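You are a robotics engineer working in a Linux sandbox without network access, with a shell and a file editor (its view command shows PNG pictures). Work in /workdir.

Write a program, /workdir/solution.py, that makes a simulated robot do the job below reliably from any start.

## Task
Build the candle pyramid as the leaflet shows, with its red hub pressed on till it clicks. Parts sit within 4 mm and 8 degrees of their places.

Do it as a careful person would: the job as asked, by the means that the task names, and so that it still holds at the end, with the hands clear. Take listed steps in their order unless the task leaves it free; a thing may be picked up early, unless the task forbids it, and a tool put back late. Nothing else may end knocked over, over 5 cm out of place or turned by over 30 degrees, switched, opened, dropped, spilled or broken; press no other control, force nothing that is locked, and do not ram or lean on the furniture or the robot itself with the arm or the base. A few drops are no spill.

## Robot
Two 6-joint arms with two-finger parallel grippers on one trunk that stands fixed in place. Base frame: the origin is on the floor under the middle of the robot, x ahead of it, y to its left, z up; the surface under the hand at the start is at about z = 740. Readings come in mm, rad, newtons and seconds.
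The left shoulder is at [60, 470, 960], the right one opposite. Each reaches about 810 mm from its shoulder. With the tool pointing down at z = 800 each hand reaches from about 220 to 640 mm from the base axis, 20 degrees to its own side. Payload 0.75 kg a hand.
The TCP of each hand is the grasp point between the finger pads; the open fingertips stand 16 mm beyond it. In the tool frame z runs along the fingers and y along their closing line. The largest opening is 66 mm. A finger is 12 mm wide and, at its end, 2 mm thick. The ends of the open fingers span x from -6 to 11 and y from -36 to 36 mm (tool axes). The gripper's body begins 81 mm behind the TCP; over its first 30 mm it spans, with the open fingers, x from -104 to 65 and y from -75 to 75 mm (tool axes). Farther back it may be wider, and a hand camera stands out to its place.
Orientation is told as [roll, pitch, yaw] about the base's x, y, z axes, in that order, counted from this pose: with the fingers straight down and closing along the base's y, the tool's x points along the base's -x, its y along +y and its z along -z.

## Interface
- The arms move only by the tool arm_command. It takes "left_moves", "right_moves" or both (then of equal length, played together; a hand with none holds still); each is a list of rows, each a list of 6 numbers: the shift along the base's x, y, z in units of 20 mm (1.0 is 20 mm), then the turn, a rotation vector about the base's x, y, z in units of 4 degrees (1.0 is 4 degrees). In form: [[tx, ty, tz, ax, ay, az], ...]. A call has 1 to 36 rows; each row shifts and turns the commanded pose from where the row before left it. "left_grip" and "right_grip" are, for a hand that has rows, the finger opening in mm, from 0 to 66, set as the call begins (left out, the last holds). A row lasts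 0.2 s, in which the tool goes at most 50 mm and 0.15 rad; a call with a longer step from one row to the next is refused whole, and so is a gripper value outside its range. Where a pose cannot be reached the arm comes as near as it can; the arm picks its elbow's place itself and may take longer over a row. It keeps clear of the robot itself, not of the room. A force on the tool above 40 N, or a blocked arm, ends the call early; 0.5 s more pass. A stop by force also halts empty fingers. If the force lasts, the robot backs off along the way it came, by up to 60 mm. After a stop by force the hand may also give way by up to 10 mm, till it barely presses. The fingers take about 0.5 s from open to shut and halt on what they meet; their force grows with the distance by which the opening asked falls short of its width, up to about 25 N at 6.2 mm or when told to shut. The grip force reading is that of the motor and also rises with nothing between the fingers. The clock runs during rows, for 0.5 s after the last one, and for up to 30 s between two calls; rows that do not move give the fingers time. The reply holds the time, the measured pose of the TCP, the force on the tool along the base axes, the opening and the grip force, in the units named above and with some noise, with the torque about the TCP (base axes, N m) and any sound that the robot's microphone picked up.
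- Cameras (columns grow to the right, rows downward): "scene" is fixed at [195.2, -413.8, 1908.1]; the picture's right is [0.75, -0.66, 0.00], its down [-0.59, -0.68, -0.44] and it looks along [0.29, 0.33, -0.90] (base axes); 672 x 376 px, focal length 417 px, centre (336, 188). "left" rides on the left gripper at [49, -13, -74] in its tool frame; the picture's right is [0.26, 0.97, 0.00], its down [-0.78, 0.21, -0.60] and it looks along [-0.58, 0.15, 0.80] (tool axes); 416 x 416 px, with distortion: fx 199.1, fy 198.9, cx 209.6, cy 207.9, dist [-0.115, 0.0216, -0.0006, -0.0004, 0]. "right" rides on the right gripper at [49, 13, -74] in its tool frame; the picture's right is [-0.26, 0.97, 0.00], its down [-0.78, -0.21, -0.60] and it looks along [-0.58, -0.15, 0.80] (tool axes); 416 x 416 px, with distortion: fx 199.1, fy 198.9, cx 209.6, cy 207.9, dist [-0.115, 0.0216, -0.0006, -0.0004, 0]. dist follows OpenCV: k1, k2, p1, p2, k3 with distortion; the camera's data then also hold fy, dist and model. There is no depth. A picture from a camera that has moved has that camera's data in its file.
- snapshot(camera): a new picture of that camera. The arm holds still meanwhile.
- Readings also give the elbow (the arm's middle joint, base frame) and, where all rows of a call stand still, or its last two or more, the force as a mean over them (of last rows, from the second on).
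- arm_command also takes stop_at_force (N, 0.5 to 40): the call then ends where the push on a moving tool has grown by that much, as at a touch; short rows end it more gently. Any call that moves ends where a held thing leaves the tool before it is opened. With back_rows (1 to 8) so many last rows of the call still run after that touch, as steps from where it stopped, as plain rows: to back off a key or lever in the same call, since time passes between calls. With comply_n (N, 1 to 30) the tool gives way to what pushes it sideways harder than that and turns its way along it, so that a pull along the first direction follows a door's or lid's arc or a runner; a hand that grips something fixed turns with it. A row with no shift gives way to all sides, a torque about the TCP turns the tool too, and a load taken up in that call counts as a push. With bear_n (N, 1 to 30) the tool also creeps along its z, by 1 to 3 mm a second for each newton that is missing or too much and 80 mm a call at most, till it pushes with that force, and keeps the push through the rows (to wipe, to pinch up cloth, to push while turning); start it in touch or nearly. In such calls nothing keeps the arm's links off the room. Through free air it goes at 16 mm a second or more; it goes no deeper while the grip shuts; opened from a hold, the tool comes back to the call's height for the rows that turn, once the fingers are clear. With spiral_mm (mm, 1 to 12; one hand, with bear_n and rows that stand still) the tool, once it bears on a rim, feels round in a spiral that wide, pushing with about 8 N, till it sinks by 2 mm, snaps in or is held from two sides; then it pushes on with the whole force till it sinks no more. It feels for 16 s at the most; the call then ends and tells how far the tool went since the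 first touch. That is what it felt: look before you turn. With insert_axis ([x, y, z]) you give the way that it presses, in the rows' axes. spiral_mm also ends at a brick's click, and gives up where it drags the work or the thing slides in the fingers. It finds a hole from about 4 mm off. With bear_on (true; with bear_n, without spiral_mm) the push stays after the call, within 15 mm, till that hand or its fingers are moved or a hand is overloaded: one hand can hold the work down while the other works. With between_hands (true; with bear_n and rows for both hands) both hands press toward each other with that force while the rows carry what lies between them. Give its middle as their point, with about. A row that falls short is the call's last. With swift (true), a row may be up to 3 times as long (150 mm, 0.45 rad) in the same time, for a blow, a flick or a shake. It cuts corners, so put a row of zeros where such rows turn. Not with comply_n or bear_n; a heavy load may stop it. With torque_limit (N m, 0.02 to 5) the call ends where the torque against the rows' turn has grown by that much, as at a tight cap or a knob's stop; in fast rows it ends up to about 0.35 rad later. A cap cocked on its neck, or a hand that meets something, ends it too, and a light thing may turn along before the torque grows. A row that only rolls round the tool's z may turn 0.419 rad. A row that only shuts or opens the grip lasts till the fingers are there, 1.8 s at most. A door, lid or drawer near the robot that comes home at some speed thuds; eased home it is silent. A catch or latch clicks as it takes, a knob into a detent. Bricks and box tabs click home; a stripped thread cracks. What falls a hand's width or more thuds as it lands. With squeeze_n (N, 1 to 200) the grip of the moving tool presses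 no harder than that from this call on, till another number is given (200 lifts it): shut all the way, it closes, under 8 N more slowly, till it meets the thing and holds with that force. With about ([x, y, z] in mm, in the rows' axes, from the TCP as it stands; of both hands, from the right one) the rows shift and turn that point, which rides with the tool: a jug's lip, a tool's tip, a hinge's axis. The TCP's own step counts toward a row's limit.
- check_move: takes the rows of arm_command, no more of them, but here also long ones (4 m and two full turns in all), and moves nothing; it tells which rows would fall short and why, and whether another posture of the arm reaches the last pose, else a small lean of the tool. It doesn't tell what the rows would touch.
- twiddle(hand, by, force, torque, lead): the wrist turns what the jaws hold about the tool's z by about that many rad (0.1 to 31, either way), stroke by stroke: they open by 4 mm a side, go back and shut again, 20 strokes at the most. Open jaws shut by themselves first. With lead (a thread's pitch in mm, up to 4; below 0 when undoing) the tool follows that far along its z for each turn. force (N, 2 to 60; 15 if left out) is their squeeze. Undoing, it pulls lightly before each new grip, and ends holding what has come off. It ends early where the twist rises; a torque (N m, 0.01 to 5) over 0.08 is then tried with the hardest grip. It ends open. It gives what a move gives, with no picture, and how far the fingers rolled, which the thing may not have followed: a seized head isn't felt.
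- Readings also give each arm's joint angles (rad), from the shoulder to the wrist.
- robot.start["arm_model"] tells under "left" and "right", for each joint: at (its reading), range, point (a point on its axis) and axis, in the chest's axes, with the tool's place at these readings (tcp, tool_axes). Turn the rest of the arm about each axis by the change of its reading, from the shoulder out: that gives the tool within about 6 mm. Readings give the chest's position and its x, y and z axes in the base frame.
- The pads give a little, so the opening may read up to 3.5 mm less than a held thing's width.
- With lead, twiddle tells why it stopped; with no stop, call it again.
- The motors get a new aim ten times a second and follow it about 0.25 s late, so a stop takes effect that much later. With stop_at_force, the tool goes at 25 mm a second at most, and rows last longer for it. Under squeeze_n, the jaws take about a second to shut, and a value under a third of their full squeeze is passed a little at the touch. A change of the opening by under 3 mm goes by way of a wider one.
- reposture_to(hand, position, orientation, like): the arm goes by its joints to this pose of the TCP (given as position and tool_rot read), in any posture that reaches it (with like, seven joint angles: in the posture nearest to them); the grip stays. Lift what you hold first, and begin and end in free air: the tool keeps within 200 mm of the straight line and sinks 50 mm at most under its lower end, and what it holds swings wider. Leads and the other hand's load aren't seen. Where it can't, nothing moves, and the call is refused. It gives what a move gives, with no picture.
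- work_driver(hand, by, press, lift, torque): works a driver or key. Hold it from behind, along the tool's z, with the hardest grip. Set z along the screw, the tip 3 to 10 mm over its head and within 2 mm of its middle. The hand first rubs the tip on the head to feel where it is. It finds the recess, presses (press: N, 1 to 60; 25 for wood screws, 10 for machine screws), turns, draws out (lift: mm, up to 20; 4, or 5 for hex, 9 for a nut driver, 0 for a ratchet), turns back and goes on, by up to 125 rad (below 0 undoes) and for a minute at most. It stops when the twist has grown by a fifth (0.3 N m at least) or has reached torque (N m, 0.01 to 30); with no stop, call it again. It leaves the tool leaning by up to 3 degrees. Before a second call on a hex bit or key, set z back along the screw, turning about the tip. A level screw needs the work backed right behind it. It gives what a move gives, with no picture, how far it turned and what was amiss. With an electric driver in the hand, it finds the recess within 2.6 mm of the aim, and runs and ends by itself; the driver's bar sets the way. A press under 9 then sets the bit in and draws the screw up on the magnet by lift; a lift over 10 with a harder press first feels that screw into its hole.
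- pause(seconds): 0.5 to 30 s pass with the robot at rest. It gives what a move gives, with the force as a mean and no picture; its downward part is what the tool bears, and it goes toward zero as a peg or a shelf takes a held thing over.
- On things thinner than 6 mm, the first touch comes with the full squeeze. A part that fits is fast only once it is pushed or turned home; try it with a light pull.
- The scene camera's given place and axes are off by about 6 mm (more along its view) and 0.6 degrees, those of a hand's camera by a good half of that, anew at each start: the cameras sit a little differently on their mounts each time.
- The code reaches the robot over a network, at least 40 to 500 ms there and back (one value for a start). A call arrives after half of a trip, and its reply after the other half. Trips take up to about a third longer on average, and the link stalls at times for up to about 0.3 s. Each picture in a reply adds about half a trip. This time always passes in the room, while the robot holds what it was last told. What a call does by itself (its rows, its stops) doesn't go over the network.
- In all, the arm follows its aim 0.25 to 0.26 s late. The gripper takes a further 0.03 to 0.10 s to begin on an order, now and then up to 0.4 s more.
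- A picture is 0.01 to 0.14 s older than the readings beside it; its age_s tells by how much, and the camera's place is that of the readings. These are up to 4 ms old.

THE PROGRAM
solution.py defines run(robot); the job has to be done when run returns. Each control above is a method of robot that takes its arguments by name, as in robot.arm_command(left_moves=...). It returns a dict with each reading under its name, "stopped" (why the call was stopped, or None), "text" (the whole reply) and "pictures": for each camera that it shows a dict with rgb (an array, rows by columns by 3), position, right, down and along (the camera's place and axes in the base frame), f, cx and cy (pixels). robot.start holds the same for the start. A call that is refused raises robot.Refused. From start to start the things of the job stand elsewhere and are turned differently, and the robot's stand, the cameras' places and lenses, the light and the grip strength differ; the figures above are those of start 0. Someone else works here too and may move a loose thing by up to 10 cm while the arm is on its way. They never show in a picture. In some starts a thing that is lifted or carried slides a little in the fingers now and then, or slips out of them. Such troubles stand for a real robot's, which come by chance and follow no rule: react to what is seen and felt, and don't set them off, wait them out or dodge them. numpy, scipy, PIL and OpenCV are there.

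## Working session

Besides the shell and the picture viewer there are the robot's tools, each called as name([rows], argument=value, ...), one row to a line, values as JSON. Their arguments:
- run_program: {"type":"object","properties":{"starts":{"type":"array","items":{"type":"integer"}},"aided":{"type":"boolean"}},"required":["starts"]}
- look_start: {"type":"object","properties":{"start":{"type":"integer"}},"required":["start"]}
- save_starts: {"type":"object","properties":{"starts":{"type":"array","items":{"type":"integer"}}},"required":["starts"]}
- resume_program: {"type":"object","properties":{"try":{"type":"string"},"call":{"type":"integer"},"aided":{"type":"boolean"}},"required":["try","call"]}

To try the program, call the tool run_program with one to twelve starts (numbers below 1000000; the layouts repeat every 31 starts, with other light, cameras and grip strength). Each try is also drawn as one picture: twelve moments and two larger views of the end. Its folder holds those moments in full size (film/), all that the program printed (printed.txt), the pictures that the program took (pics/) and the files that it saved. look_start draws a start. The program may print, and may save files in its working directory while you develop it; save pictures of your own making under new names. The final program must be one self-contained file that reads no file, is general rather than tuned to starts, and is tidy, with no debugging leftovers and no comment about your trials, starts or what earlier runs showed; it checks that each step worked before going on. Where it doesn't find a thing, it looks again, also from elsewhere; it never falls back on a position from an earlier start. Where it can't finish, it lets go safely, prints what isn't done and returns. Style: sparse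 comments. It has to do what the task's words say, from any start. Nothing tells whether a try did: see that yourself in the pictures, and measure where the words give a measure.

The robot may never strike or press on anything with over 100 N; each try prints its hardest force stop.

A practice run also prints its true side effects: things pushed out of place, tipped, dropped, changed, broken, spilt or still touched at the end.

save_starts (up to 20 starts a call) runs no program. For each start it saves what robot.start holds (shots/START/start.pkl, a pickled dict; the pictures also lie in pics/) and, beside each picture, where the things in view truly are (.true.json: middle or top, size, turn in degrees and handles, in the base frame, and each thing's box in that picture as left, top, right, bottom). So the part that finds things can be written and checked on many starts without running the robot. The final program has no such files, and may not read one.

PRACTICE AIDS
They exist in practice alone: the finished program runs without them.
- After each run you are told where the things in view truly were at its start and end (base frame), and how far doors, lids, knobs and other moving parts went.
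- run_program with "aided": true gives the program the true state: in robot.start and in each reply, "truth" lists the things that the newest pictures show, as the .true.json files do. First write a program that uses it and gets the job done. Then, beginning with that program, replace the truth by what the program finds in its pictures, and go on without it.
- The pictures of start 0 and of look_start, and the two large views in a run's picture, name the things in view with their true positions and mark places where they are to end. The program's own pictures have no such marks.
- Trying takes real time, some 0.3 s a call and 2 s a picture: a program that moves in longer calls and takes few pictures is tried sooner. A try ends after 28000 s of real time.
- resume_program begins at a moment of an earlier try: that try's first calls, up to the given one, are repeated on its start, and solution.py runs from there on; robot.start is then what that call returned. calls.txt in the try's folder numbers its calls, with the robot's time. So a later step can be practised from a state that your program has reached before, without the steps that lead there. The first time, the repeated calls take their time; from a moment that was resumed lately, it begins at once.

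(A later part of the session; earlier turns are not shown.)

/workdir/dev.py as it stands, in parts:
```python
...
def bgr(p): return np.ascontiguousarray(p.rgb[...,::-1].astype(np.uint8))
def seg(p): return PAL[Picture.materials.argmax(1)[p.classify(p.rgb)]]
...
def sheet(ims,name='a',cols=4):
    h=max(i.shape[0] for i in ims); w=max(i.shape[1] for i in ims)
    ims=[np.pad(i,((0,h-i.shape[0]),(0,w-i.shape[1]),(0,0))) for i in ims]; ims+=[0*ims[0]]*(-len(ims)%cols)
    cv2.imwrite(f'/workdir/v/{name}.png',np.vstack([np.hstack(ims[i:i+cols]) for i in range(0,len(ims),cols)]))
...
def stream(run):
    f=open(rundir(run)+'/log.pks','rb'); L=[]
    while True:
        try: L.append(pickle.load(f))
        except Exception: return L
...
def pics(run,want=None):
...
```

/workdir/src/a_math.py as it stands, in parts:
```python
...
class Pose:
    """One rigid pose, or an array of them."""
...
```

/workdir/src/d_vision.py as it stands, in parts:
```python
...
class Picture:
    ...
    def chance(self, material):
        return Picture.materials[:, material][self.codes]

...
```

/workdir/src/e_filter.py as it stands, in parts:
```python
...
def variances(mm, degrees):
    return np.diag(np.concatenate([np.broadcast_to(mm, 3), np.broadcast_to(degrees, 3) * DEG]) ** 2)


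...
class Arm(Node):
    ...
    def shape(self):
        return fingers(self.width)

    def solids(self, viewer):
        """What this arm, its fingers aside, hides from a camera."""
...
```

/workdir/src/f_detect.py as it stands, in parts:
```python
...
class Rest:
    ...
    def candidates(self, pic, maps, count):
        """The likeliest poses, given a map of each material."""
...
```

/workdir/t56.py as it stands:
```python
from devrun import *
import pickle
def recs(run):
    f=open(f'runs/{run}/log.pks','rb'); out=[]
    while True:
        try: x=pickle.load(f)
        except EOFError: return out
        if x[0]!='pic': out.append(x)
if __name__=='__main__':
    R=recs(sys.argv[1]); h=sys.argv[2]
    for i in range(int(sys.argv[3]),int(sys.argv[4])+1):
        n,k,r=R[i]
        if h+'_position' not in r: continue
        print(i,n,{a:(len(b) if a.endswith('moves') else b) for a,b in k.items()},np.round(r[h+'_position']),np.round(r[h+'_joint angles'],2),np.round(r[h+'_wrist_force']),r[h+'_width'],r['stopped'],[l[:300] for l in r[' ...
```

View /workdir/v/a.png

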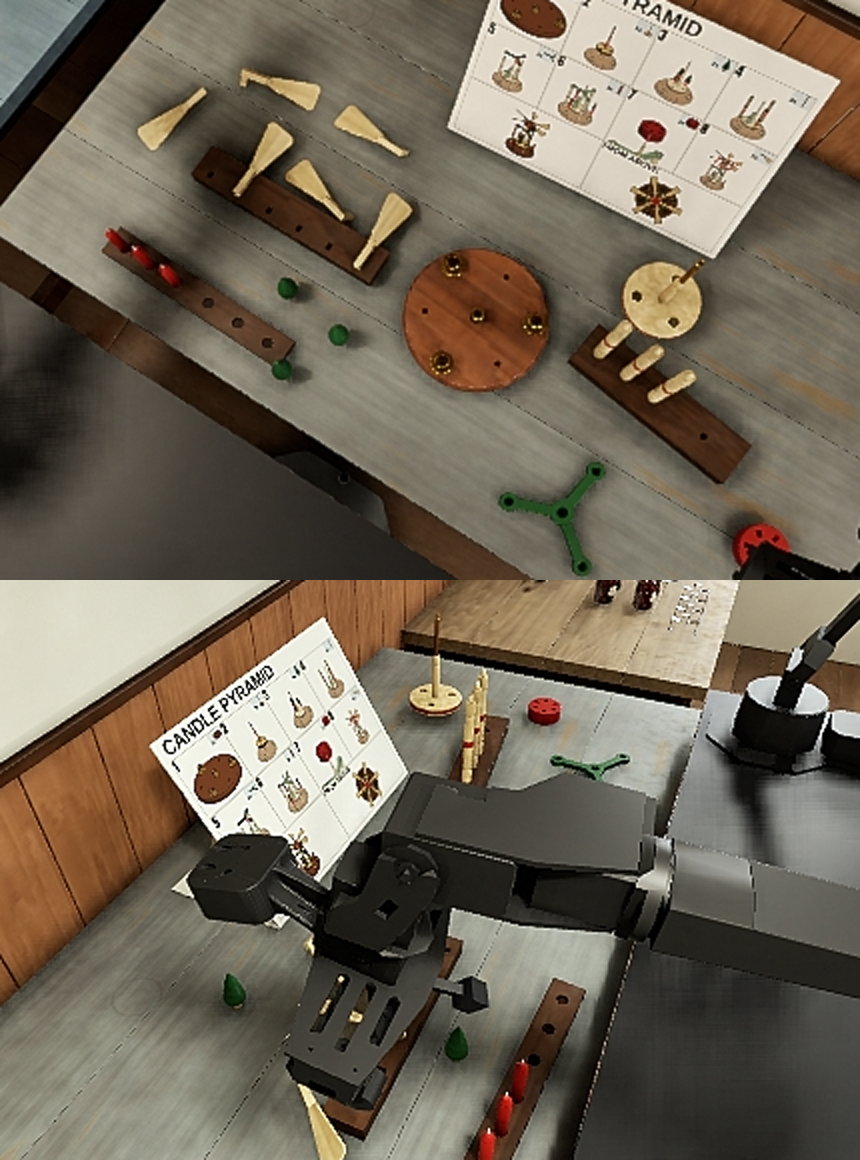

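```bash
cd /workdir; sed -n 120,175p dev.py | cut -c1-260; cat src/d_vision.py | sed -n 1,400p | grep -n "class Fit" 
```

```text
def rundir(run): return glob.glob(f'/workdir/runs/{run}')[0]
def stream(run):
    f=open(rundir(run)+'/log.pks','rb'); L=[]
    while True:
        try: L.append(pickle.load(f))
        except Exception: return L
def files(run,L):
    F=sorted(glob.glob(rundir(run)+'/pics/*.png'),key=lambda f:int(os.path.basename(f).split('_')[0])); out={}
    for n in ('left','right','scene'):
        I=[i for i,e in enumerate(L) if n in (e[2].get('pictures') or {})]; G=[f for f in F if f.endswith(n+'.png')]
        for i,f in zip(I[::-1],G[::-1]) if len(G)>=len(I) else zip(I,G): out[i,n]=f
    return out
def calls(run):
    "the calls of a run, with their pictures"
    L=[e for e in stream(run) if e[0]!='pic']; F=files(run,L)
    for i,e in enumerate(L):
        for n,d in (e[2].get('pictures') or {}).items():
            im=cv2.imread(F[i,n])
            if im is not None: d['rgb']=im[...,::-1]
    return L
def pics(run,want=None):
    "pictures of a run with the estimate of their time"
    S=stream(run); L=[e for e in S if e[0]!='pic']; out={}; F=files(run,L)
    for _,i,r in (e for e in S if e[0]=='pic'):
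        if (i,r['name']) not in F or want is not None and not want(i,r): continue
        out[i,r['name']]=r
    P=[]
    for (i,n),r in out.items():
        p=Picture(n,dict(L[i][2]['pictures'][n],rgb=cv2.imread(F[i,n])[...,::-1]))
        p.i=i; p.pose=Pose(*r['pose']); p.white=r['white']; p.r=r; p.tag=r['tag']; p.truth=L[i][2].get('truth')
        p.bodies=[(k,None if s is None else SHAPES[s],Pose(*x),lost,par) for k,s,x,lost,par in r['bodies']]
        p.solids=[(s,x) for k,s,x,lost,par in p.bodies if s and not lost]
        for a,w,q in r['arms'].values(): p.solids+=[(fingers(w),Pose(*a)),(hand_body(w),Pose(*a))]
        P.append(p)
    return P
def overlay(p,s=1,crop=None,dots=True,flip=True):
    im=cv2.resize(gam(bgr(p),.8),None,fx=s,fy=s,interpolation=cv2.INTER_CUBIC)
    for k,(n,sup,sur,x,flat) in p.r['fits'].items():
        if n and dots:
            for u,v in p.pixels(flat): cv2.circle(im,(int(((u+.5)*s-.5)*16),int(((v+.5)*s-.5)*16)),12,(255,255,0) if sup>.55 else (255,0,255),-1,cv2.LINE_AA,4)
    if crop is not None: u,v,r=crop; im=cv2.getRectSubPix(im,(int(2*r*s),int(2*r*s)),(float(u*s),float(v*s)))
    if p.name!='scene' and flip: im=cv2.rotate(im,cv2.ROTATE_180)
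    cv2.putText(im,f'{p.i}{p.name[0]} {p.tag}',(2,14),0,.5,(0,255,255),1); return im
def plan(solids,name=''):
    im=np.full((330,700,3),90,np.uint8)
    for s,x in solids:
        for pc in s.pieces:
            c=x(pc.corners()); uv=np.stack([(650-c[:,1])/2,(800-c[:,0])/2],1).round().astype(np.int32); col=PAL[int(np.ravel(pc.material)[0])].tolist()
            cv2.fillConvexPoly(im,cv2.convexHull(uv),col)
    cv2.putText(im,name,(2,14),0,.5,(0,255,255),1); return im
250:class Fit:
```

```bash
cd /workdir; sed -n '/^class Picture/,$p' src/d_vision.py
```

```text
class Picture:
    materials = material_table()

    def __init__(self, name, data):
        self.name = name
        self.rgb = np.asarray(data["rgb"])[..., :3].astype(np.float32)
        self.size = np.array(self.rgb.shape[1::-1])
        self.f = vec(data["f"], data.get("fy", data["f"]))
        self.c = vec(data["cx"], data["cy"]) + PIXEL_ORIGIN
        self.dist = np.array(data.get("dist", [0] * 5), float)
        u, _, vt = np.linalg.svd(np.array([data["right"], data["down"], data["along"]], float).T)
        self.told = self.pose = Pose(data["position"], u @ vt)
        self.white = vec(130, 130, 130)

    def pixels(self, flat):
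        """From points of the ideal image plane to pixels."""
        k1, k2, p1, p2, k3 = self.dist
        x, y = flat[..., 0], flat[..., 1]
        r2 = x * x + y * y
        gain = 1 + r2 * (k1 + r2 * (k2 + r2 * k3))
        return np.stack([x * gain + 2 * p1 * x * y + p2 * (r2 + 2 * x * x),
                         y * gain + 2 * p2 * x * y + p1 * (r2 + 2 * y * y)], -1) * self.f + self.c

    def project(self, points):
        local = self.pose.local(points)
        return self.pixels(np.clip(local[..., :2] / np.maximum(local[..., 2:], 1), -3, 3))

    def inside(self, uv, margin=3):
        return ((uv > margin) & (uv < self.size - 1 - margin)).all(-1)

    def rays_flat(self, flat):
        d = np.concatenate([flat, np.ones((len(flat), 1))], 1)
        return d / norm(d, axis=1, keepdims=True) @ self.pose.R.T

    def rays(self, uv):
        uv = np.asarray(uv, float).reshape(-1, 2)
        flat = (uv - self.c) / self.f
        for _ in range(12 if self.dist.any() else 0):
            flat = flat + (uv - self.pixels(flat)) / self.f
        return self.rays_flat(flat)

    def on_plane(self, uv, z):
        d = self.rays(uv)
        return self.pose.p + d * ((z - self.pose.p[2]) / np.minimum(d[:, 2:], -1e-3))

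    def sample(self, uv):
        uv = uv.astype(np.float32)
        return cv2.remap(self.rgb, uv[..., 0], uv[..., 1], cv2.INTER_CUBIC, borderMode=cv2.BORDER_REPLICATE)

    def table_colour(self):
        grid = np.stack(np.meshgrid(np.arange(240, 680, 12), np.arange(-580, 580, 12), [TABLE_Z]), -1).reshape(-1, 3)
        uv = self.project(grid)
        u, v = uv[self.inside(uv)].astype(int).T
        rgb = self.rgb[v, u]
        grey = rgb[(rgb.min(1) > 0.68 * rgb.max(1)) & (rgb[:, 1] > 60) & (rgb[:, 1] < 215)]
        if len(grey) < 150:
            return None
        return np.median(grey / grey[:, 1:2], 0) * np.percentile(grey[:, 1], 65)

    def classify(self, rgb):
        """Index into the table of materials."""
        k = (np.sqrt(np.maximum(rgb, 0) / (2.8 * self.white).astype(np.float32)) * LEVELS).astype(int)
        k = np.minimum(k, LEVELS - 1)
        return (k[..., 0] * LEVELS + k[..., 1]) * LEVELS + k[..., 2]

    def codes(self):
        return self.classify(self.rgb)

    def chance(self, material):
        return Picture.materials[:, material][self.codes]

    def lookup(self, image, points, outside=0.0):
        """Values of an image of this size where the points appear."""
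        uv = self.project(points).astype(np.float32).reshape(-1, points.shape[-2], 2)
        return np.concatenate([cv2.remap(image, part, None, cv2.INTER_LINEAR, borderValue=outside)
                               for part in np.split(uv, range(30000, len(uv), 30000))]).reshape(points.shape[:-1])

    def coarse_rays(self):
        """Rays in the camera's axes, for every third pixel."""
        return self.rays(np.stack(np.meshgrid(*[np.arange(1, n, 3) for n in self.size]), -1)) @ self.pose.R

    def owners(self, scene):
        """For every third pixel, the index of the solid that it shows, or -1."""
        return cast(scene, self.pose.p, self.coarse_rays @ self.pose.R.T)[1].reshape((self.size[1] + 1) // 3, -1)


class Outline:
    """The visible borders between materials on one solid of a scene, as the picture should show them."""

    def __init__(self, pic, scene, index, spacing=3.0):
        shape, pose = scene[index]
        eye = pose.local(pic.pose.p)
        step = [spacing * max(norm(piece.centre - eye), 60) / pic.f[0] for piece in shape.pieces]
        edges = [piece.edges(eye, s) for piece, s in zip(shape.pieces, step)]
        points, tangents = (np.concatenate(part) for part in zip(*edges))
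        to_camera = pic.pose.inv() * pose
        local, along = to_camera(points), tangents @ to_camera.R.T
        flat = local[:, :2] / np.maximum(local[:, 2:], 1)
        keep = (local[:, 2] > 15) & pic.inside(pic.pixels(flat), 5)
        points, local, along, flat = points[keep], local[keep], along[keep], flat[keep]
        along = along[:, :2] - flat * along[:, 2:]
        normals = along[:, ::-1] * (1, -1) / (norm(along, axis=1, keepdims=True) + 1e-12)
        probes = flat + normals * vec(-1.3, -0.25, 0.25, 1.3)[:, None, None] / pic.f[0]
        rays = pic.rays_flat(probes.reshape(-1, 2))
        depth, owner, material = (a.reshape(4, -1) for a in cast(scene, pic.pose.p, rays))
        distance = norm(local, axis=1)
        own = (owner[1:3] == index) & (np.abs(depth[1:3] - distance) < 4 + 0.02 * distance)
        flip = own[1] & (~own[0] | (material[1] == DARK))
        normals[flip] *= -1
        material[:, flip], owner[:, flip], depth[:, flip] = material[::-1, flip], owner[::-1, flip], depth[::-1, flip]
        plain = (material[2] == material[3]) & (material[0] != material[2])
        plain &= (material[0] == material[1]) | (owner[0] != index)
        in_front = (depth[2] > distance - 4 - 0.02 * distance) & (material[2] != BLACK) & (material[0] != BLACK)
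        keep = own.any(0) & np.where(material[1] == BLACK, (owner[2] < 0) & (owner[3] < 0),
                                     (material[1] != material[2]) & plain & in_front)
        self.points, self.flat, self.normals = points[keep], flat[keep], normals[keep]
        self.inner, self.outer = material[1, keep], material[2, keep]
        self.offsets, self.strength = np.zeros((2, 2, len(self.points)))

    def search(self, pic, reach):
        """Looks along each normal for such a border; keeps the two best places."""
        n = len(self.points)
        if not n:
            return
        reach = int(np.ceil(2 * reach))
        t = np.arange(-reach - 6, reach + 7) / 2
        side = self.normals[:, ::-1] * (1, -1) / pic.f[0]
        line = self.flat[:, None] + self.normals[:, None] * t[:, None] / pic.f[0]
        rgb = sum(pic.sample(pic.pixels(line + offset * side[:, None])) for offset in (0.6, -0.6)) / 2
        codes = pic.classify(rgb)
        inner = Picture.materials[codes, self.inner[:, None]]
        known = (self.outer != ANY)[:, None]
        outer = np.where(known, Picture.materials[codes, np.minimum(self.outer, ANY - 1)[:, None]], 1 - inner)
        m = 2 * reach + 1
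        before = np.maximum(inner[:, 2:2 + m], inner[:, 4:4 + m])
        after = np.maximum(outer[:, 8:8 + m], outer[:, 10:10 + m])
        leaves = 1 - np.minimum(inner[:, 8:8 + m], inner[:, 10:10 + m])
        light = rgb.mean(2) + 8
        darker = np.clip(3 - 3 * np.minimum(light[:, 8:8 + m], light[:, 10:10 + m]) / light[:, 3:3 + m], 0, 1)
        hole = self.outer == DARK
        self.unlit = (light[:, reach + 2:reach + 11].max(1) < 0.36 * pic.white.mean()) & (self.inner != BLACK)
        after[hole] = leaves[hole] = darker[hole]
        colour = rgb / pic.white.astype(np.float32)
        colour = colour - 0.6 * colour.mean(2, keepdims=True)
        slope = norm(colour[:, 2:] - colour[:, :-2], axis=2)
        low, mid, high = slope[:, 4:4 + m], slope[:, 5:5 + m], slope[:, 6:6 + m]
        score = np.minimum(mid / 0.06, 1) * np.sqrt(before * (0.7 * after + 0.3 * leaves)) * (mid >= low) * (mid > high)
        score = score * (0.75 + 0.25 * mid / (mid.max(1, keepdims=True) + 1e-6))
        rows = np.arange(n)
        for k in range(2):
            best = score.argmax(1)
            a, b, c = low[rows, best], mid[rows, best], high[rows, best]
            self.offsets[k] = t[best + 6] + np.clip(0.25 * (c - a) / np.maximum(2 * b - a - c, 1e-6), -0.3, 0.3)
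            self.strength[k] = score[rows, best]
            score[rows, best] = 0
        self.strength[self.strength < 0.25] = 0

    def misfit(self, camera, pose, f, scale):
        """Residuals in pixels, their weights, and their slopes for a twist of the solid about its origin."""
        arms = self.points @ pose.R.T
        local = camera.local(arms + pose.p)
        z = np.maximum(local[:, 2:], 5)
        flat = local[:, :2] / z
        both = ((flat - self.flat) * self.normals).sum(1) * f - self.offsets
        fit = self.strength / (1 + (both / scale) ** 2) ** 2
        pick = fit[1] > fit[0]
        g = np.concatenate([self.normals, -(self.normals * flat).sum(1, keepdims=True)], 1) * f / z @ camera.R.T
        return np.where(pick, both[1], both[0]), fit.max(0), np.concatenate([g, np.cross(arms, g)], 1)

    def slide(self, pic, reach):
        """Coarse search: the shift in the picture at which the outline best encloses its colours."""
        reach = int(reach)
        pad, side = reach + 8, 2 * reach + 1
        score = np.zeros((side, side), np.float32)
        plain = np.flatnonzero(self.inner != DARK)
        plain = plain[::1 + len(plain) // 120]
        for material in set(self.inner[plain]):
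            chance = np.pad(cv2.GaussianBlur(pic.chance(material), (0, 0), 1.2), pad, mode="edge")
            some = plain[self.inner[plain] == material]
            for way in (-1, 1):
                probes = pic.pixels(self.flat[some] + way * 2.2 * self.normals[some] / pic.f[0])
                for u, v in probes.round().astype(int) + 8:
                    score -= way * chance[v:v + side, u:u + side]
        steps = np.arange(-reach, reach + 1)
        score = score / max(len(plain), 1) - 0.12 * (steps ** 2 + steps[:, None] ** 2) / reach ** 2
        shift = steps[list(np.unravel_index(score.argmax(), score.shape)[::-1])]
        uv = pic.pixels(self.flat)
        moved = pic.rays(uv + shift) @ pic.pose.R
        self.offsets = np.tile(((moved[:, :2] / moved[:, 2:] - self.flat) * self.normals).sum(1) * pic.f[0], (2, 1))
        self.strength = np.ones_like(self.offsets)


class Fit:
    """One solid of a scene fitted to a picture; `spread` is the covariance of its pose relative to the camera."""

    def __init__(self, pic, scene, index, spread):
        scene = list(scene)
        shape, start = scene[index]
        self.pose, self.count, self.support = start, 0, 0.0
        outline = Outline(pic, scene, index)
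        if len(outline.points) < 8:
            return
        slopes = outline.misfit(pic.pose, start, pic.f[0], 1)[2]
        self.doubt = doubt = np.sqrt(((slopes @ spread) * slopes).sum(1).mean())
        stages = [None, 7, 4, 2] if doubt > 2.5 else [6, 3, 2] if doubt > 1.2 else [3, 2]
        prior, drawn = np.linalg.inv(spread), start
        for reach in stages:
            if norm(self.pose(shape.corners[::5]) - drawn(shape.corners[::5]), axis=1).max() > 0.8:
                scene[index], drawn = (shape, self.pose), self.pose
                outline = Outline(pic, scene, index)
                if len(outline.points) < 8:
                    return
            if reach:
                outline.search(pic, reach)
            else:
                outline.slide(pic, min(4.5 * doubt, 70))
            for k in range(4 if reach else 2):
                scale = max(0.8, reach / (1.2 + k)) if reach else 200
                r, w, slopes = outline.misfit(pic.pose, self.pose, pic.f[0], scale)
                w = w * (4 / max(1, reach - 2) if reach else 0.05)
                # Blur and lighting widen or narrow a whole outline a little; that offset is left free.
                common, total = slopes.T @ w, w.sum() + 30
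                self.weight = slopes.T * w @ slopes - np.outer(common, common) / total
                self.pull = common * (w @ r) / total - slopes.T @ (w * r)
                step = np.linalg.solve(self.weight + prior, self.pull - prior @ start.twist_to(self.pose))
                self.pose, self.pull = self.pose.moved(step), self.pull - self.weight @ step
        borne_out = (w > 0) & (np.abs(r) < 1)
        self.outline, self.count = outline, int((borne_out | ~outline.unlit).sum())
        self.support = borne_out.sum() / max(self.count, 0.6 * len(r))

    @property
    def evidence(self):
        """How much the picture speaks for (above 0) or against the solid being here."""
        return (self.support - 0.62) * np.clip((self.count - 10) / 30, 0, 1)
```

```bash
cd /workdir; cat > t91.py <<'E'
from devrun import *
run=sys.argv[1]
P=pics(run); final=P[-1]
racks={ [k for k in RACKS if RACKS[k] is s][0]:x for k,s,x,l,par in final.bodies if k=='rack' and s}
ims=[]
for p in P:
    if p.i<5: continue
    scene=[(s,x) for k,s,x,l,par in p.bodies if s and not l and k!='rack']+p.solids[-4:]+[(STAND,Pose())]
    owners=p.owners(scene)
    rests=[r for r in RESTS if r.kind=='rack']
    def explained(material):
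        alike = {BLACK, PALE, material, {WOOD: RACK, RACK: WOOD}.get(material)}
        return np.array([bool(shape.materials & alike) for shape, _ in scene] + [False])[owners]
    @functools.cache
    def maps(material):
        known = cv2.resize(explained(material).astype(np.float32), tuple(p.size.tolist())) > 0.2
        return cv2.GaussianBlur(np.where(known, np.float32(0.3), p.chance(material)), (0, 0), 0.7)
    tried = sorted((c for rest in rests for c in rest.candidates(p, maps, 3)), key=lambda c: -c[0])
    print(p.i,p.name,'cand',[(RESTS.index(r),round(s,2),*x.p[:2].round().astype(int).tolist()) for s,r,x in tried[:5]])
    for k,x in racks.items():
        f=Fit(p,scene+[(RACKS[k],x)],len(scene),variances((7,7,1),(.3,.3,5)))
        if f.count>20: print('     ',k,f.count,round(f.support,2))
    if p.name=='left': ims+=[cv2.rotate(bgr(p),cv2.ROTATE_180),cv2.rotate(seg(p),cv2.ROTATE_180)]
sheet([cv2.resize(i,(300,300),interpolation=cv2.INTER_AREA) for i in ims[:12]])
E
python t91.py 036_start339 | sed 's/np.float64//g'
```

```text
5 scene cand [(8, (0.76), 202, 229), (7, (0.74), 205, 233), (8, (0.74), 204, 229), (7, (0.73), 207, 159), (8, (0.73), 204, 154)]
      pillar 84 0.83
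      vane 88 0.95
      candle 84 0.95
7 left cand [(8, (0.74), 475, 186), (8, (0.73), 477, 187), (6, (0.69), 476, 199), (6, (0.66), 475, 172), (8, (0.64), 475, 229)]
      pillar 44 0.84
      vane 124 1.0
      candle 36 0.92
10 right cand [(6, (0.58), 511, -371), (6, (0.5), 509, -380), (7, (0.43), 494, -395), (7, (0.43), 557, -757), (7, (0.42), 503, -355)]
      pillar 107 0.96
      vane 33 1.0
13 right cand [(6, (0.51), 471, 132), (6, (0.51), 472, 119), (8, (0.45), 471, 159), (8, (0.45), 467, 150), (7, (0.44), 466, 162)]
      pillar 105 0.98
      vane 54 0.87
15 left cand [(6, (0.71), 476, 199), (8, (0.67), 477, 193), (8, (0.67), 476, 195), (6, (0.62), 476, 173), (8, (0.61), 470, 224)]
      vane 147 0.99
      candle 96 0.71
17 left cand [(6, (0.35), 335, 621), (6, (0.35), 656, 625), (6, (0.35), 638, 625), (7, (0.34), 314, 250), (7, (0.33), 671, 636)]
      vane 25 1.0
      candle 54 0.81
19 right cand [(6, (0.58), 511, -374), (6, (0.52), 508, -381), (7, (0.49), 494, -386), (7, (0.48), 495, -390), (7, (0.47), 502, -349)]
      pillar 131 0.99
21 left cand [(6, (0.69), 470, 201), (6, (0.67), 466, 208), (6, (0.63), 469, 233), (7, (0.62), 311, 244), (8, (0.62), 468, 211)]
      vane 89 0.98
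      candle 121 0.95
23 right cand [(7, (0.29), 486, 166)]
      pillar 33 1.0
      vane 32 1.0
25 right cand [(6, (0.45), 513, -375), (6, (0.43), 510, -370), (6, (0.41), 490, -496), (7, (0.29), 498, -351)]
      pillar 95 1.0
28 left cand [(7, (0.49), 309, 234), (7, (0.47), 311, 234), (8, (0.46), 313, 229), (7, (0.46), 310, 161), (8, (0.46), 313, 229)]
      candle 60 0.98
30 right cand [(6, (0.51), 465, 205), (6, (0.5), 461, 203), (7, (0.46), 304, 152), (6, (0.45), 463, 125), (7, (0.45), 302, 132)]
      pillar 53 1.0
      vane 89 1.0
      candle 51 1.0
32 left cand [(6, (0.52), 466, 169), (6, (0.47), 469, 159), (6, (0.46), 465, 130), (8, (0.4), 505, -259), (8, (0.4), 501, -281)]
      pillar 47 1.0
      vane 101 0.99
      candle 33 0.97
34 right cand [(6, (0.37), 519, -380), (6, (0.31), 519, -377), (6, (0.28), 499, -498)]
      pillar 108 0.99
36 left cand [(6, (0.54), 463, 212), (6, (0.53), 463, 162), (7, (0.51), 305, 229), (7, (0.5), 303, 236), (6, (0.48), 459, 201)]
      pillar 54 1.0
      vane 139 0.97
      candle 103 1.0
38 right cand [(6, (0.37), 213, -11), (6, (0.37), 206, 20), (6, (0.37), 503, -375), (7, (0.35), 222, -6), (8, (0.34), 209, 8)]
      pillar 107 0.98
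40 left cand [(6, (0.57), 466, 220), (6, (0.57), 465, 191), (6, (0.54), 463, 184), (8, (0.47), 468, 219), (8, (0.45), 468, 169)]
      vane 124 0.99
      candle 32 0.97
43 scene cand [(7, (0.73), 310, 233), (7, (0.73), 311, 226), (7, (0.71), 206, 152), (8, (0.7), 307, 228), (8, (0.69), 209, 221)]
      pillar 77 0.92
      vane 84 0.98
      candle 79 0.99
```

View /workdir/v/a.png

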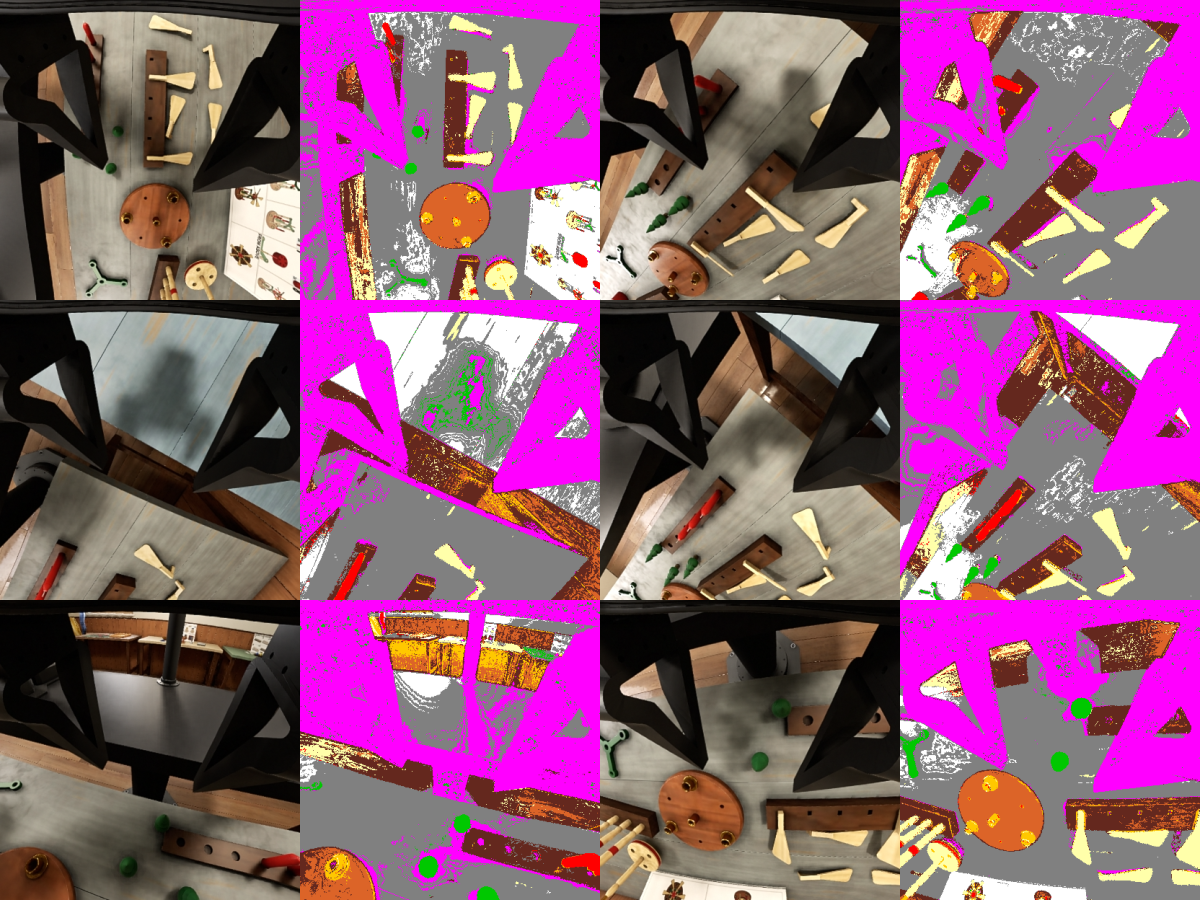

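```bash
cd /workdir; grep -n -m1 "take" runs/034_start345/out.txt; awk '/turntable \[/{f=1} f{print; n++} n>24{exit}' runs/034_start345/out.txt | cut -c1-230; echo; grep -h "sits pillar" runs/03[024]_*/out.txt | awk '{print $(NF-1)}' | sort -n | awk '{a[NR]=$1} END{print NR,a[int(NR*.5)],a[int(NR*.9)],a[NR-3],a[NR-2],a[NR-1],a[NR]}'; grep -h "sits yoke" runs/03[024]_*/out.txt | sed 's/.*after//' | sort -k6 -n | tr '\n' ';' | cut -c1-1500; head -5 lay.txt | cut -c1-300
```

```text
34:76 take [ 482. -661.  740.] 0.62 grip [ 0.  4. 82.] 35.0
76 turntable [(0.91, 'right', 0)]
76 take [ 482. -661.  740.] 0.62 grip [ 0.  4. 82.] 35.0
83 at grip [ 0.02 -0.36  0.25 -0.56  0.67 -0.44]
85 closed 13.0 [ 0.7   0.3   1.33 -0.34  0.41 -0.48]
87 lifted 13.0 [ 0.33  0.47 -0.44  0.02  0.02  0.51]
93 far [16.1  2.6 64.5] tilt [-4.4  0.5] sig 3.3 Fz 22.1 e0.8 R:tu395/78 R:tu352/78 R:tu311/15,ba28/78 L:tu255/17,ba364/82 
94 !! stopped in row 9 (right hand)='the force on the tool passed its limit at 40 N (the readings are from after the stop); the commanded pose is now the measured one'stopped in row 9 (right hand): the force on the tool passed its
94 lost turntable [ 411. -174.  740.]
turntable: the turntable slipped out; trying again
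== checkpoint 98 t=271 cpu 72
101 scene discover 3.1s [('turntable', 4, 404, -178, 0.66)] unsure tu0.0
103 right discover 1.7s [] unsure tu-0.1
105 right discover 2.1s [('turntable', 5, 407, -173, 0.76)] unsure tu0.1
107 left discover 0.2s [] unsure tu0.1
107 site [ 405. -175.  740.] 6.92 []
107 turntable [(1.62, 'right', 0)]
107 take [ 407. -173.  770.] 21.12 grip [ 1.  4. 82.] 35.0
125 at grip [-0.25  0.56  0.4   5.05 -2.91 -0.25]
127 closed 13.1 [-3.54  0.59  0.2   4.72 -2.46 -0.25]
129 lifted 13.0 [ 1.45  1.44 -1.73  0.04  2.06  1.51]
134 far OFF[1. 2. 1.] [ 0.   6.2 32.5] tilt [ 1.5 -3.2] sig 0.3 Fz -0.2 >0.4 R:tu361/84 R:tu349/81 R:tu346/85,ba46/93 L:tu243/72,ba220/78 
143 over [ 0.3 -0.5 26. ] tilt [ 1.1 -3. ] sig 0.3 Fz -4.5 .4>1.6>1.1>1.1>1.1>1.4>0.9 R:tu331/85,ba56/87 L:tu234/70,ba221/76 
153 pushed [-0.5  0.4 12.8] tilt [ 0.9 -2.8] sig 0.3 Fz 2.3 .9>0.8>1.6>0.6>1.2>0.4>0.5 R:tu328/86,ba86/82 L:tu231/67,ba200/81 
156 pushed [-0.6  0.4 -1. ] tilt [ 0.7 -2.2] sig 0.3 Fz 4.5  R:tu320/88,ba135/83 L:tu234/66,ba201/80 
161 sits turntable after 1 [-1.22  0.2  -0.77] 0.12 0.8

105 0.18 0.38 5.13 5.42 6.92 8.26
 1 [-0.11  0.16  0.7 ] 0.09 0.8; 1 [0.02 0.42 0.5 ] 0.17 0.8; 1 [-0.04  0.31  0.88] 0.28 0.4; 1 [-0.06  0.11  0.54] 0.25 0.4; 1 [-0.15  0.39  0.57] 0.35 0.4; 1 [-0.19  0.66  0.88] 0.24 0.4; 1 [-0.33  0.24  0.49] 0.12 0.4; 1 [-0.34  0.99  0.43] 0.08 0.4; 1 [-0.58  0.47  0.48] 0.07 0.4; 1 [-0.64  0.33  0.32] 0.36 0.4; 1 [-0.86  0.56  0.67] 0.04 0.4; 1 [0.08 0.87 0.52] 0.23 0.4; 1 [0.11 1.   0.62] 0.44 0.4; 5 [-0.35 -0.44 -1.27] 3.96 0.4; 1 [-0.02  0.62  0.63] 0.18 0.8; 1 [-0.06  0.12  0.62] 0.17 0.8; 1 [-0.13  0.7   0.46] 0.56 0.8; 1 [-0.15  1.    0.69] 0.24 0.8; 1 [-0.28  0.52  0.75] 0.27 0.8; 1 [-0.3   0.07  0.86] 0.36 0.8; 1 [-0.35  1.35  0.66] 0.24 0.8; 1 [-0.35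 -1.    1.31] 0.35 0.8; 1 [-0.37  0.28  0.28] 0.17 0.8; 1 [-0.39  0.5   0.95] 0.14 0.8; 1 [-0.58  0.32  0.47] 0.17 0.8; 1 [-0.6   0.72  0.45] 0.04 0.8; 1 [-0.78  0.63  0.35] 0.16 0.8; 1 [-1.07 -0.02  0.42] 0.25 0.8; 1 [-2.11  0.34 -8.01] 21.93 0.8; 1 [0.02 0.6  0.57] 0.24 0.8; 1 [0.1  0.84 0.65] 0.05 0.8; 1 [0.13 0.11 0.86] 0.42 0.8; 1 [0.13 0.78 0.28] 0.34 0.8; 1 [0.26 0.37 0.21] 0.4 0.8; 1 [0.28 0.55 0.63] 0.36 0.8;
--- 0 cam [ 195. -414. 1908.] f 417.4 L [394.1, 265.3, 1005.1] R [343.2, -76.7, 972.4] sh [60.0, 470.0, 0.0] [0.0, -0.0, 960.2]
   tree (380,163,772 y-178 t0) (345,297,772 y-118 t0) (291,75,772 y111 t0)
   base (484,4,760 y-85 t0)
   candle (323,427,782 y-94 t0) (320,382,782 y-94 t0) (316,337,782 y-94 t0)
   vane (579,436,747 y-12 t36) (508,365,765 y0 t2) (404,346,747 y79 t36) (508,265,765 y0 t2)
```

```bash
cd /workdir; sed -n '1,/^class Arm/p' src/e_filter.py
```

```text
# ---------------------------------------------------------------- what is known

def variances(mm, degrees):
    return np.diag(np.concatenate([np.broadcast_to(mm, 3), np.broadcast_to(degrees, 3) * DEG]) ** 2)


class Filter:
    """The joint covariance of all nodes."""

    def __init__(self):
        self.nodes, self.cov = [], np.zeros((0, 0))

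    def add(self, node, cov):
        n = len(self.cov)
        self.cov = np.pad(self.cov, (0, len(cov)))
        self.cov[n:, n:] = cov
        self.nodes.append(node)
        return slice(n, len(self.cov))

    def relative(self, camera, node):
        return node.slopes() - lever(node.pose.p - camera.pose.p) @ camera.slopes()

    def spread(self, camera, node):
        slopes = self.relative(camera, node)
        return slopes @ self.cov @ slopes.T

    def update(self, camera, node, fit):
        seen_from, done = camera.pose, np.zeros(len(self.cov))
        ray = fit.pose(node.shape.centre) - seen_from.p
        floor = variances(0.1 + 0.0005 * norm(ray), 0.1)
        floor[:3, :3] += np.outer(ray, ray) * 0.003 ** 2
        to_origin = lever(fit.pose.p - seen_from.p - ray)
        soften = np.linalg.inv(np.eye(6) + fit.weight @ to_origin @ floor @ to_origin.T)
        weight, pull = soften @ fit.weight, soften @ fit.pull
        for _ in range(3):
            back = seen_from * camera.pose.inv()
            slopes = in_axes(back.R) @ self.relative(camera, node)
            gap = (back * node.pose).twist_to(fit.pose) + slopes @ done
            gain = self.cov @ slopes.T @ np.linalg.inv(np.eye(6) + weight @ slopes @ self.cov @ slopes.T)
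            change = gain @ (weight @ gap + pull) - done
            done += change
            for other in self.nodes:
                other.correct(change[other.index])
            if np.abs(slopes[3:] @ change).max() < 0.003:
                break
        self.cov -= gain @ weight @ slopes @ self.cov
        self.cov = (self.cov + self.cov.T) / 2


class Node:
    """Something whose pose relative to its parent is estimated."""

    def __init__(self, known, local, cov, parent=None):
        self.known, self.local, self.parent = known, local, parent
        self.index = known.add(self, cov)

    @property
    def pose(self):
        return self.parent.pose * self.local if self.parent else self.local

    def own_slopes(self):
        return np.eye(6)

    def slopes(self):
        if self.parent:
            R = self.parent.pose.R
            slopes = lever(R @ self.local.p) @ self.parent.slopes()
        else:
            R, slopes = np.eye(3), np.zeros((6, len(self.known.cov)))
        slopes[:, self.index] += in_axes(R) @ self.own_slopes()
        return slopes

    def correct(self, change):
        self.local = self.local.moved(change)

    def loosen(self, cov):
        self.known.cov[self.index, self.index] += cov

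    def put(self, parent, local, cov):
        self.parent, self.local = parent, local
        self.known.cov[self.index], self.known.cov[:, self.index] = 0, 0
        self.loosen(cov)


# ---------------------------------------------------------------- the arms

JOINT_LOW = vec(-3.0, -1.75, 0.45, -2.95, 0.25, -2.95)
JOINT_HIGH = vec(3.0, 1.17, 3.0, 2.95, 2.12, 2.95)
UPPER_ARM, FOREARM, HAND = vec(59.55, 0, 300), 300.0, 199.8
DOWN = np.diag([-1.0, 1, -1])
MOUNTS = {"left": Pose((48.85, -13.1, -73.3), rot(vec(-31.13, -23.98, 72.5) * DEG)),
          "right": Pose((48.2, 12.6, -74.1), rot(vec(-25.68, -33.38, 100.85) * DEG))}


def tool_axes(azimuth, tilt, roll=0.0):
    """The tool leaning from straight down toward an azimuth; with no roll its camera is on the lower side."""
    return rot_z(azimuth) @ rot_y(-np.asarray(tilt)) @ rot_z(roll) @ DOWN


class Arm(Node):
```

```bash
cd /workdir; for f in runs/0{2[4-9],3[024]}_*/out.txt; do awk -v f=$f '/sits pillar/ && $(NF-1)>1.2 {print f; print p3; print p2; print p1; print $0} {p3=p2;p2=p1;p1=$0}' $f; done 2>/dev/null | cut -c1-170; grep "vane (" lay.txt | awk '{n=gsub(/,76[0-9] /,""); printf "%d ", n}'; echo;  python t56.py 034_start345 right 86 94 | cut -c1-200
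```

```text
runs/030_start234/out.txt
492 pushed [-0.6 -0.   5.8] tilt [1.4 1.5] sig 1.0 Fz 2.8 8>1.4>1.2>1.2>2.3>1.2>0.8 R:pi227/47,ba149/80 L:pi30/53,ba162/82 
495 pushed [-0.4  0.7  1.6] tilt [2.1 0.2] sig 1.3 Fz 5.9  R:pi220/48,ba141/81 L:pi32/87,ba153/83 
498 pushed OFF[0. 2. 1.] [-1.5  1.1  0.1] tilt [ 5.2 -1.3] sig 0.5 Fz 7.1  R:pi166/54,ba127/79 L:pi30/83,ba137/87 
503 sits pillar after 1 [-1.05 -0.1   2.54] 8.26 0.4
runs/030_start234/out.txt
536 over [-0.5 -2.6 17.6] tilt [0. 0.] sig 0.3 Fz 2.0  e1.8 R:pi142/65,ba162/74 L:pi70/81,ba191/73 
546 pushed [-0.2 -0.5  8. ] tilt [-0.1 -0.2] sig 0.3 Fz 2.2 9>2.1>4.3>2.4>1.9>1.2>1.2 R:pi146/62,ba156/75 L:pi63/80,ba179/70 
549 pushed [-0.3 -0.3 -0.4] tilt [-0.4  0.1] sig 0.4 Fz 5.4  R:pi128/62,ba137/74 L:pi55/85,ba175/76 
554 sits pillar after 1 [-1.07  0.09  0.63] 5.13 0.4
runs/030_start234/out.txt
611 over [-1.9 -0.9 16.2] tilt [1.5 2.7] sig 0.4 Fz -5.8  R:pi184/70,ba269/69 L:pi89/87,ba165/88 
621 pushed [-0.1 -0.4  3.6] tilt [-0.9  0.1] sig 0.3 Fz 3.1 3>1.4>1.3>1.5>2.0>1.1>0.9 R:pi225/68,ba255/73 L:pi75/89,ba154/92 
624 pushed [-0.3  0.8  0.2] tilt [1. 1.] sig 0.3 Fz 8.0  R:pi226/68,ba262/77 L:pi80/91,ba155/83 
629 sits pillar after 2 [-1.33 -0.37  1.54] 5.42 0.4
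runs/034_start345/out.txt
337 over [-0.6  0.3 17.4] tilt [1.9 3.8] sig 0.3 Fz 2.8 4>1.6>1.6>1.6>1.6>1.4>0.6 R:pi224/62,ba237/83 L:pi107/80,ba205/61 
347 pushed [-0.7 -0.2  4.1] tilt [2.  3.8] sig 0.3 Fz 2.4 5>1.6>2.4>2.5>1.3>1.8>1.2 R:pi227/64,ba221/77 L:pi96/82,ba206/70 
350 pushed [-0.4 -0.3  0.6] tilt [3.5 2.9] sig 0.3 Fz 9.0  R:pi228/71,ba187/75 L:pi107/88,ba198/65 
355 sits pillar after 1 [-0.61 -0.85  1.2 ] 6.92 0.8
2 2 2 2 0 1 3 2 2 1 2 1 2 1 2 2 0 0 2 3 2 3 2 1 2 3 1 2 1 1 1 
86 arm_command {'right_moves': 9} [ 482. -659.  867.] [-0.18  0.56  0.    1.54 -0.62  1.23  2.02] [ 0.  1. -6.] 13.0 None []
88 arm_command {'right_moves': 36} [ 397. -188.  961.] [ 0.52  0.07  0.    1.96  0.61  0.75 -1.1 ] [-0. -0.  2.] 6.9 None []
89 arm_command {'right_moves': 5} [ 407. -177.  920.] [ 0.53  0.15  0.    2.03  0.81  0.56 -1.33] [ 1.  1. 23.] 7.0 None []
90 arm_command {'left_moves': 36, 'left_grip': 66} [ 406. -177.  919.] [ 0.53  0.15  0.    2.03  0.82  0.56 -1.33] [ 1.  1. 22.] 7.0 None []
91 arm_command {'left_moves': 9, 'left_grip': 66} [ 406. -177.  919.] [ 0.53  0.15  0.    2.03  0.82  0.56 -1.33] [ 0.  1. 22.] 7.0 None []
94 arm_command {'right_moves': 9} [ 410. -183.  904.] [ 0.52  0.18  0.    2.05  0.85  0.54 -1.35] [-1. -1. -0.] 1.6 stopped in row 9 (right hand): the force on the tool passed its limit at 40 N (the r
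```

```bash
cd /workdir; grep "candle (" lay.txt | sed 's/.*candle (\([0-9]*\),.* (\([0-9]*\),[^(]*$/\1\/\2/' | tr '\n' ' '; cat > t92.py <<'E'
from dev import *
for d in sorted(glob.glob('runs/03[24]_*')):
    run=d[5:]; S=stream(run); held={h:None for h in HANDS}; w0={}; n=0; out=[]; prev=None
    for e in S:
        if e[0]=='pic':
            r=e[2]
            for h in HANDS:
                k=[j for j,b in enumerate(r['bodies']) if b[4]==h]
                new=(k[0],r['bodies'][k[0]][0]) if k else None
                if new!=held[h]: w0[h]=r['arms'][h][1]
                held[h]=new
                if new and r['tag'].startswith('set') and r['name']==h and new[0] in r['fits']:
                    f=r['fits'][new[0]]
                    if f[0]>25 and f[1]<.33: out.append(f'{e[1]} bad {new[1]} {f[0]}/{f[1]:.2f}'); prev=e[1]
                if new and prev==e[1]-1 and r['name']!=h and new[0] in r['fits']:
                    f=r['fits'][new[0]]; out[-1]+=f' other {f[0]}/{f[1]:.2f}'
        else:
            if e[0]!='start': n+=1
            for h in HANDS:
                if e[1] and e[1].get(h+'_grip',0)>0: held[h]=None
                if held[h] and h+'_width' in e[2]:
                    w=e[2][h+'_width']
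                    if abs(w-w0[h])>2: out.append(f'{n} {held[h][1]} {w0[h]:.1f}>{w} rows{len(e[1].get(h+"_moves",[]))}'); w0[h]=w
    if out: print(run,out[:14])
E
python t92.py
```

```text
323/316 345/350 239/248 197/197 299/291 235/232 241/238 228/237 253/248 220/230 338/349 271/272 315/317 308/318 219/226 328/328 224/243 289/289 202/205 232/234 287/298 222/238 289/288 269/279 208/209 197/196 244/257 260/253 283/297 306/304 211/209 032_start289 ['637 vane 8.0>0.0 rows24']
034_start333 ['972 bad tree 29/0.00 other 32/0.94', '1064 bad tree 34/0.24 other 33/0.82', '1067 bad tree 33/0.15 other 30/0.80', '1072 bad tree 32/0.28 other 32/0.81', '1075 bad tree 36/0.22 other 34/0.76', '1195 bad tree 34/0.26 other 30/0.93', '1201 bad tree 32/0.28 other 22/0.91', '1249 bad tree 32/0.31 other 17/0.71', '1261 bad tree 43/0.21 other 12/0.75']
034_start339 ['73 vane 11.5>9.3 rows1']
034_start340 ['895 vane 8.4>0.0 rows25']
034_start345 ['69 vane 7.9>0.0 rows36', '88 turntable 13.0>6.9 rows36', '92 bad turntable 311/0.15 other 255/0.18', '94 turntable 6.9>1.6 rows9']
034_start354 ['572 bad vane 91/0.33 other 109/0.95']
```

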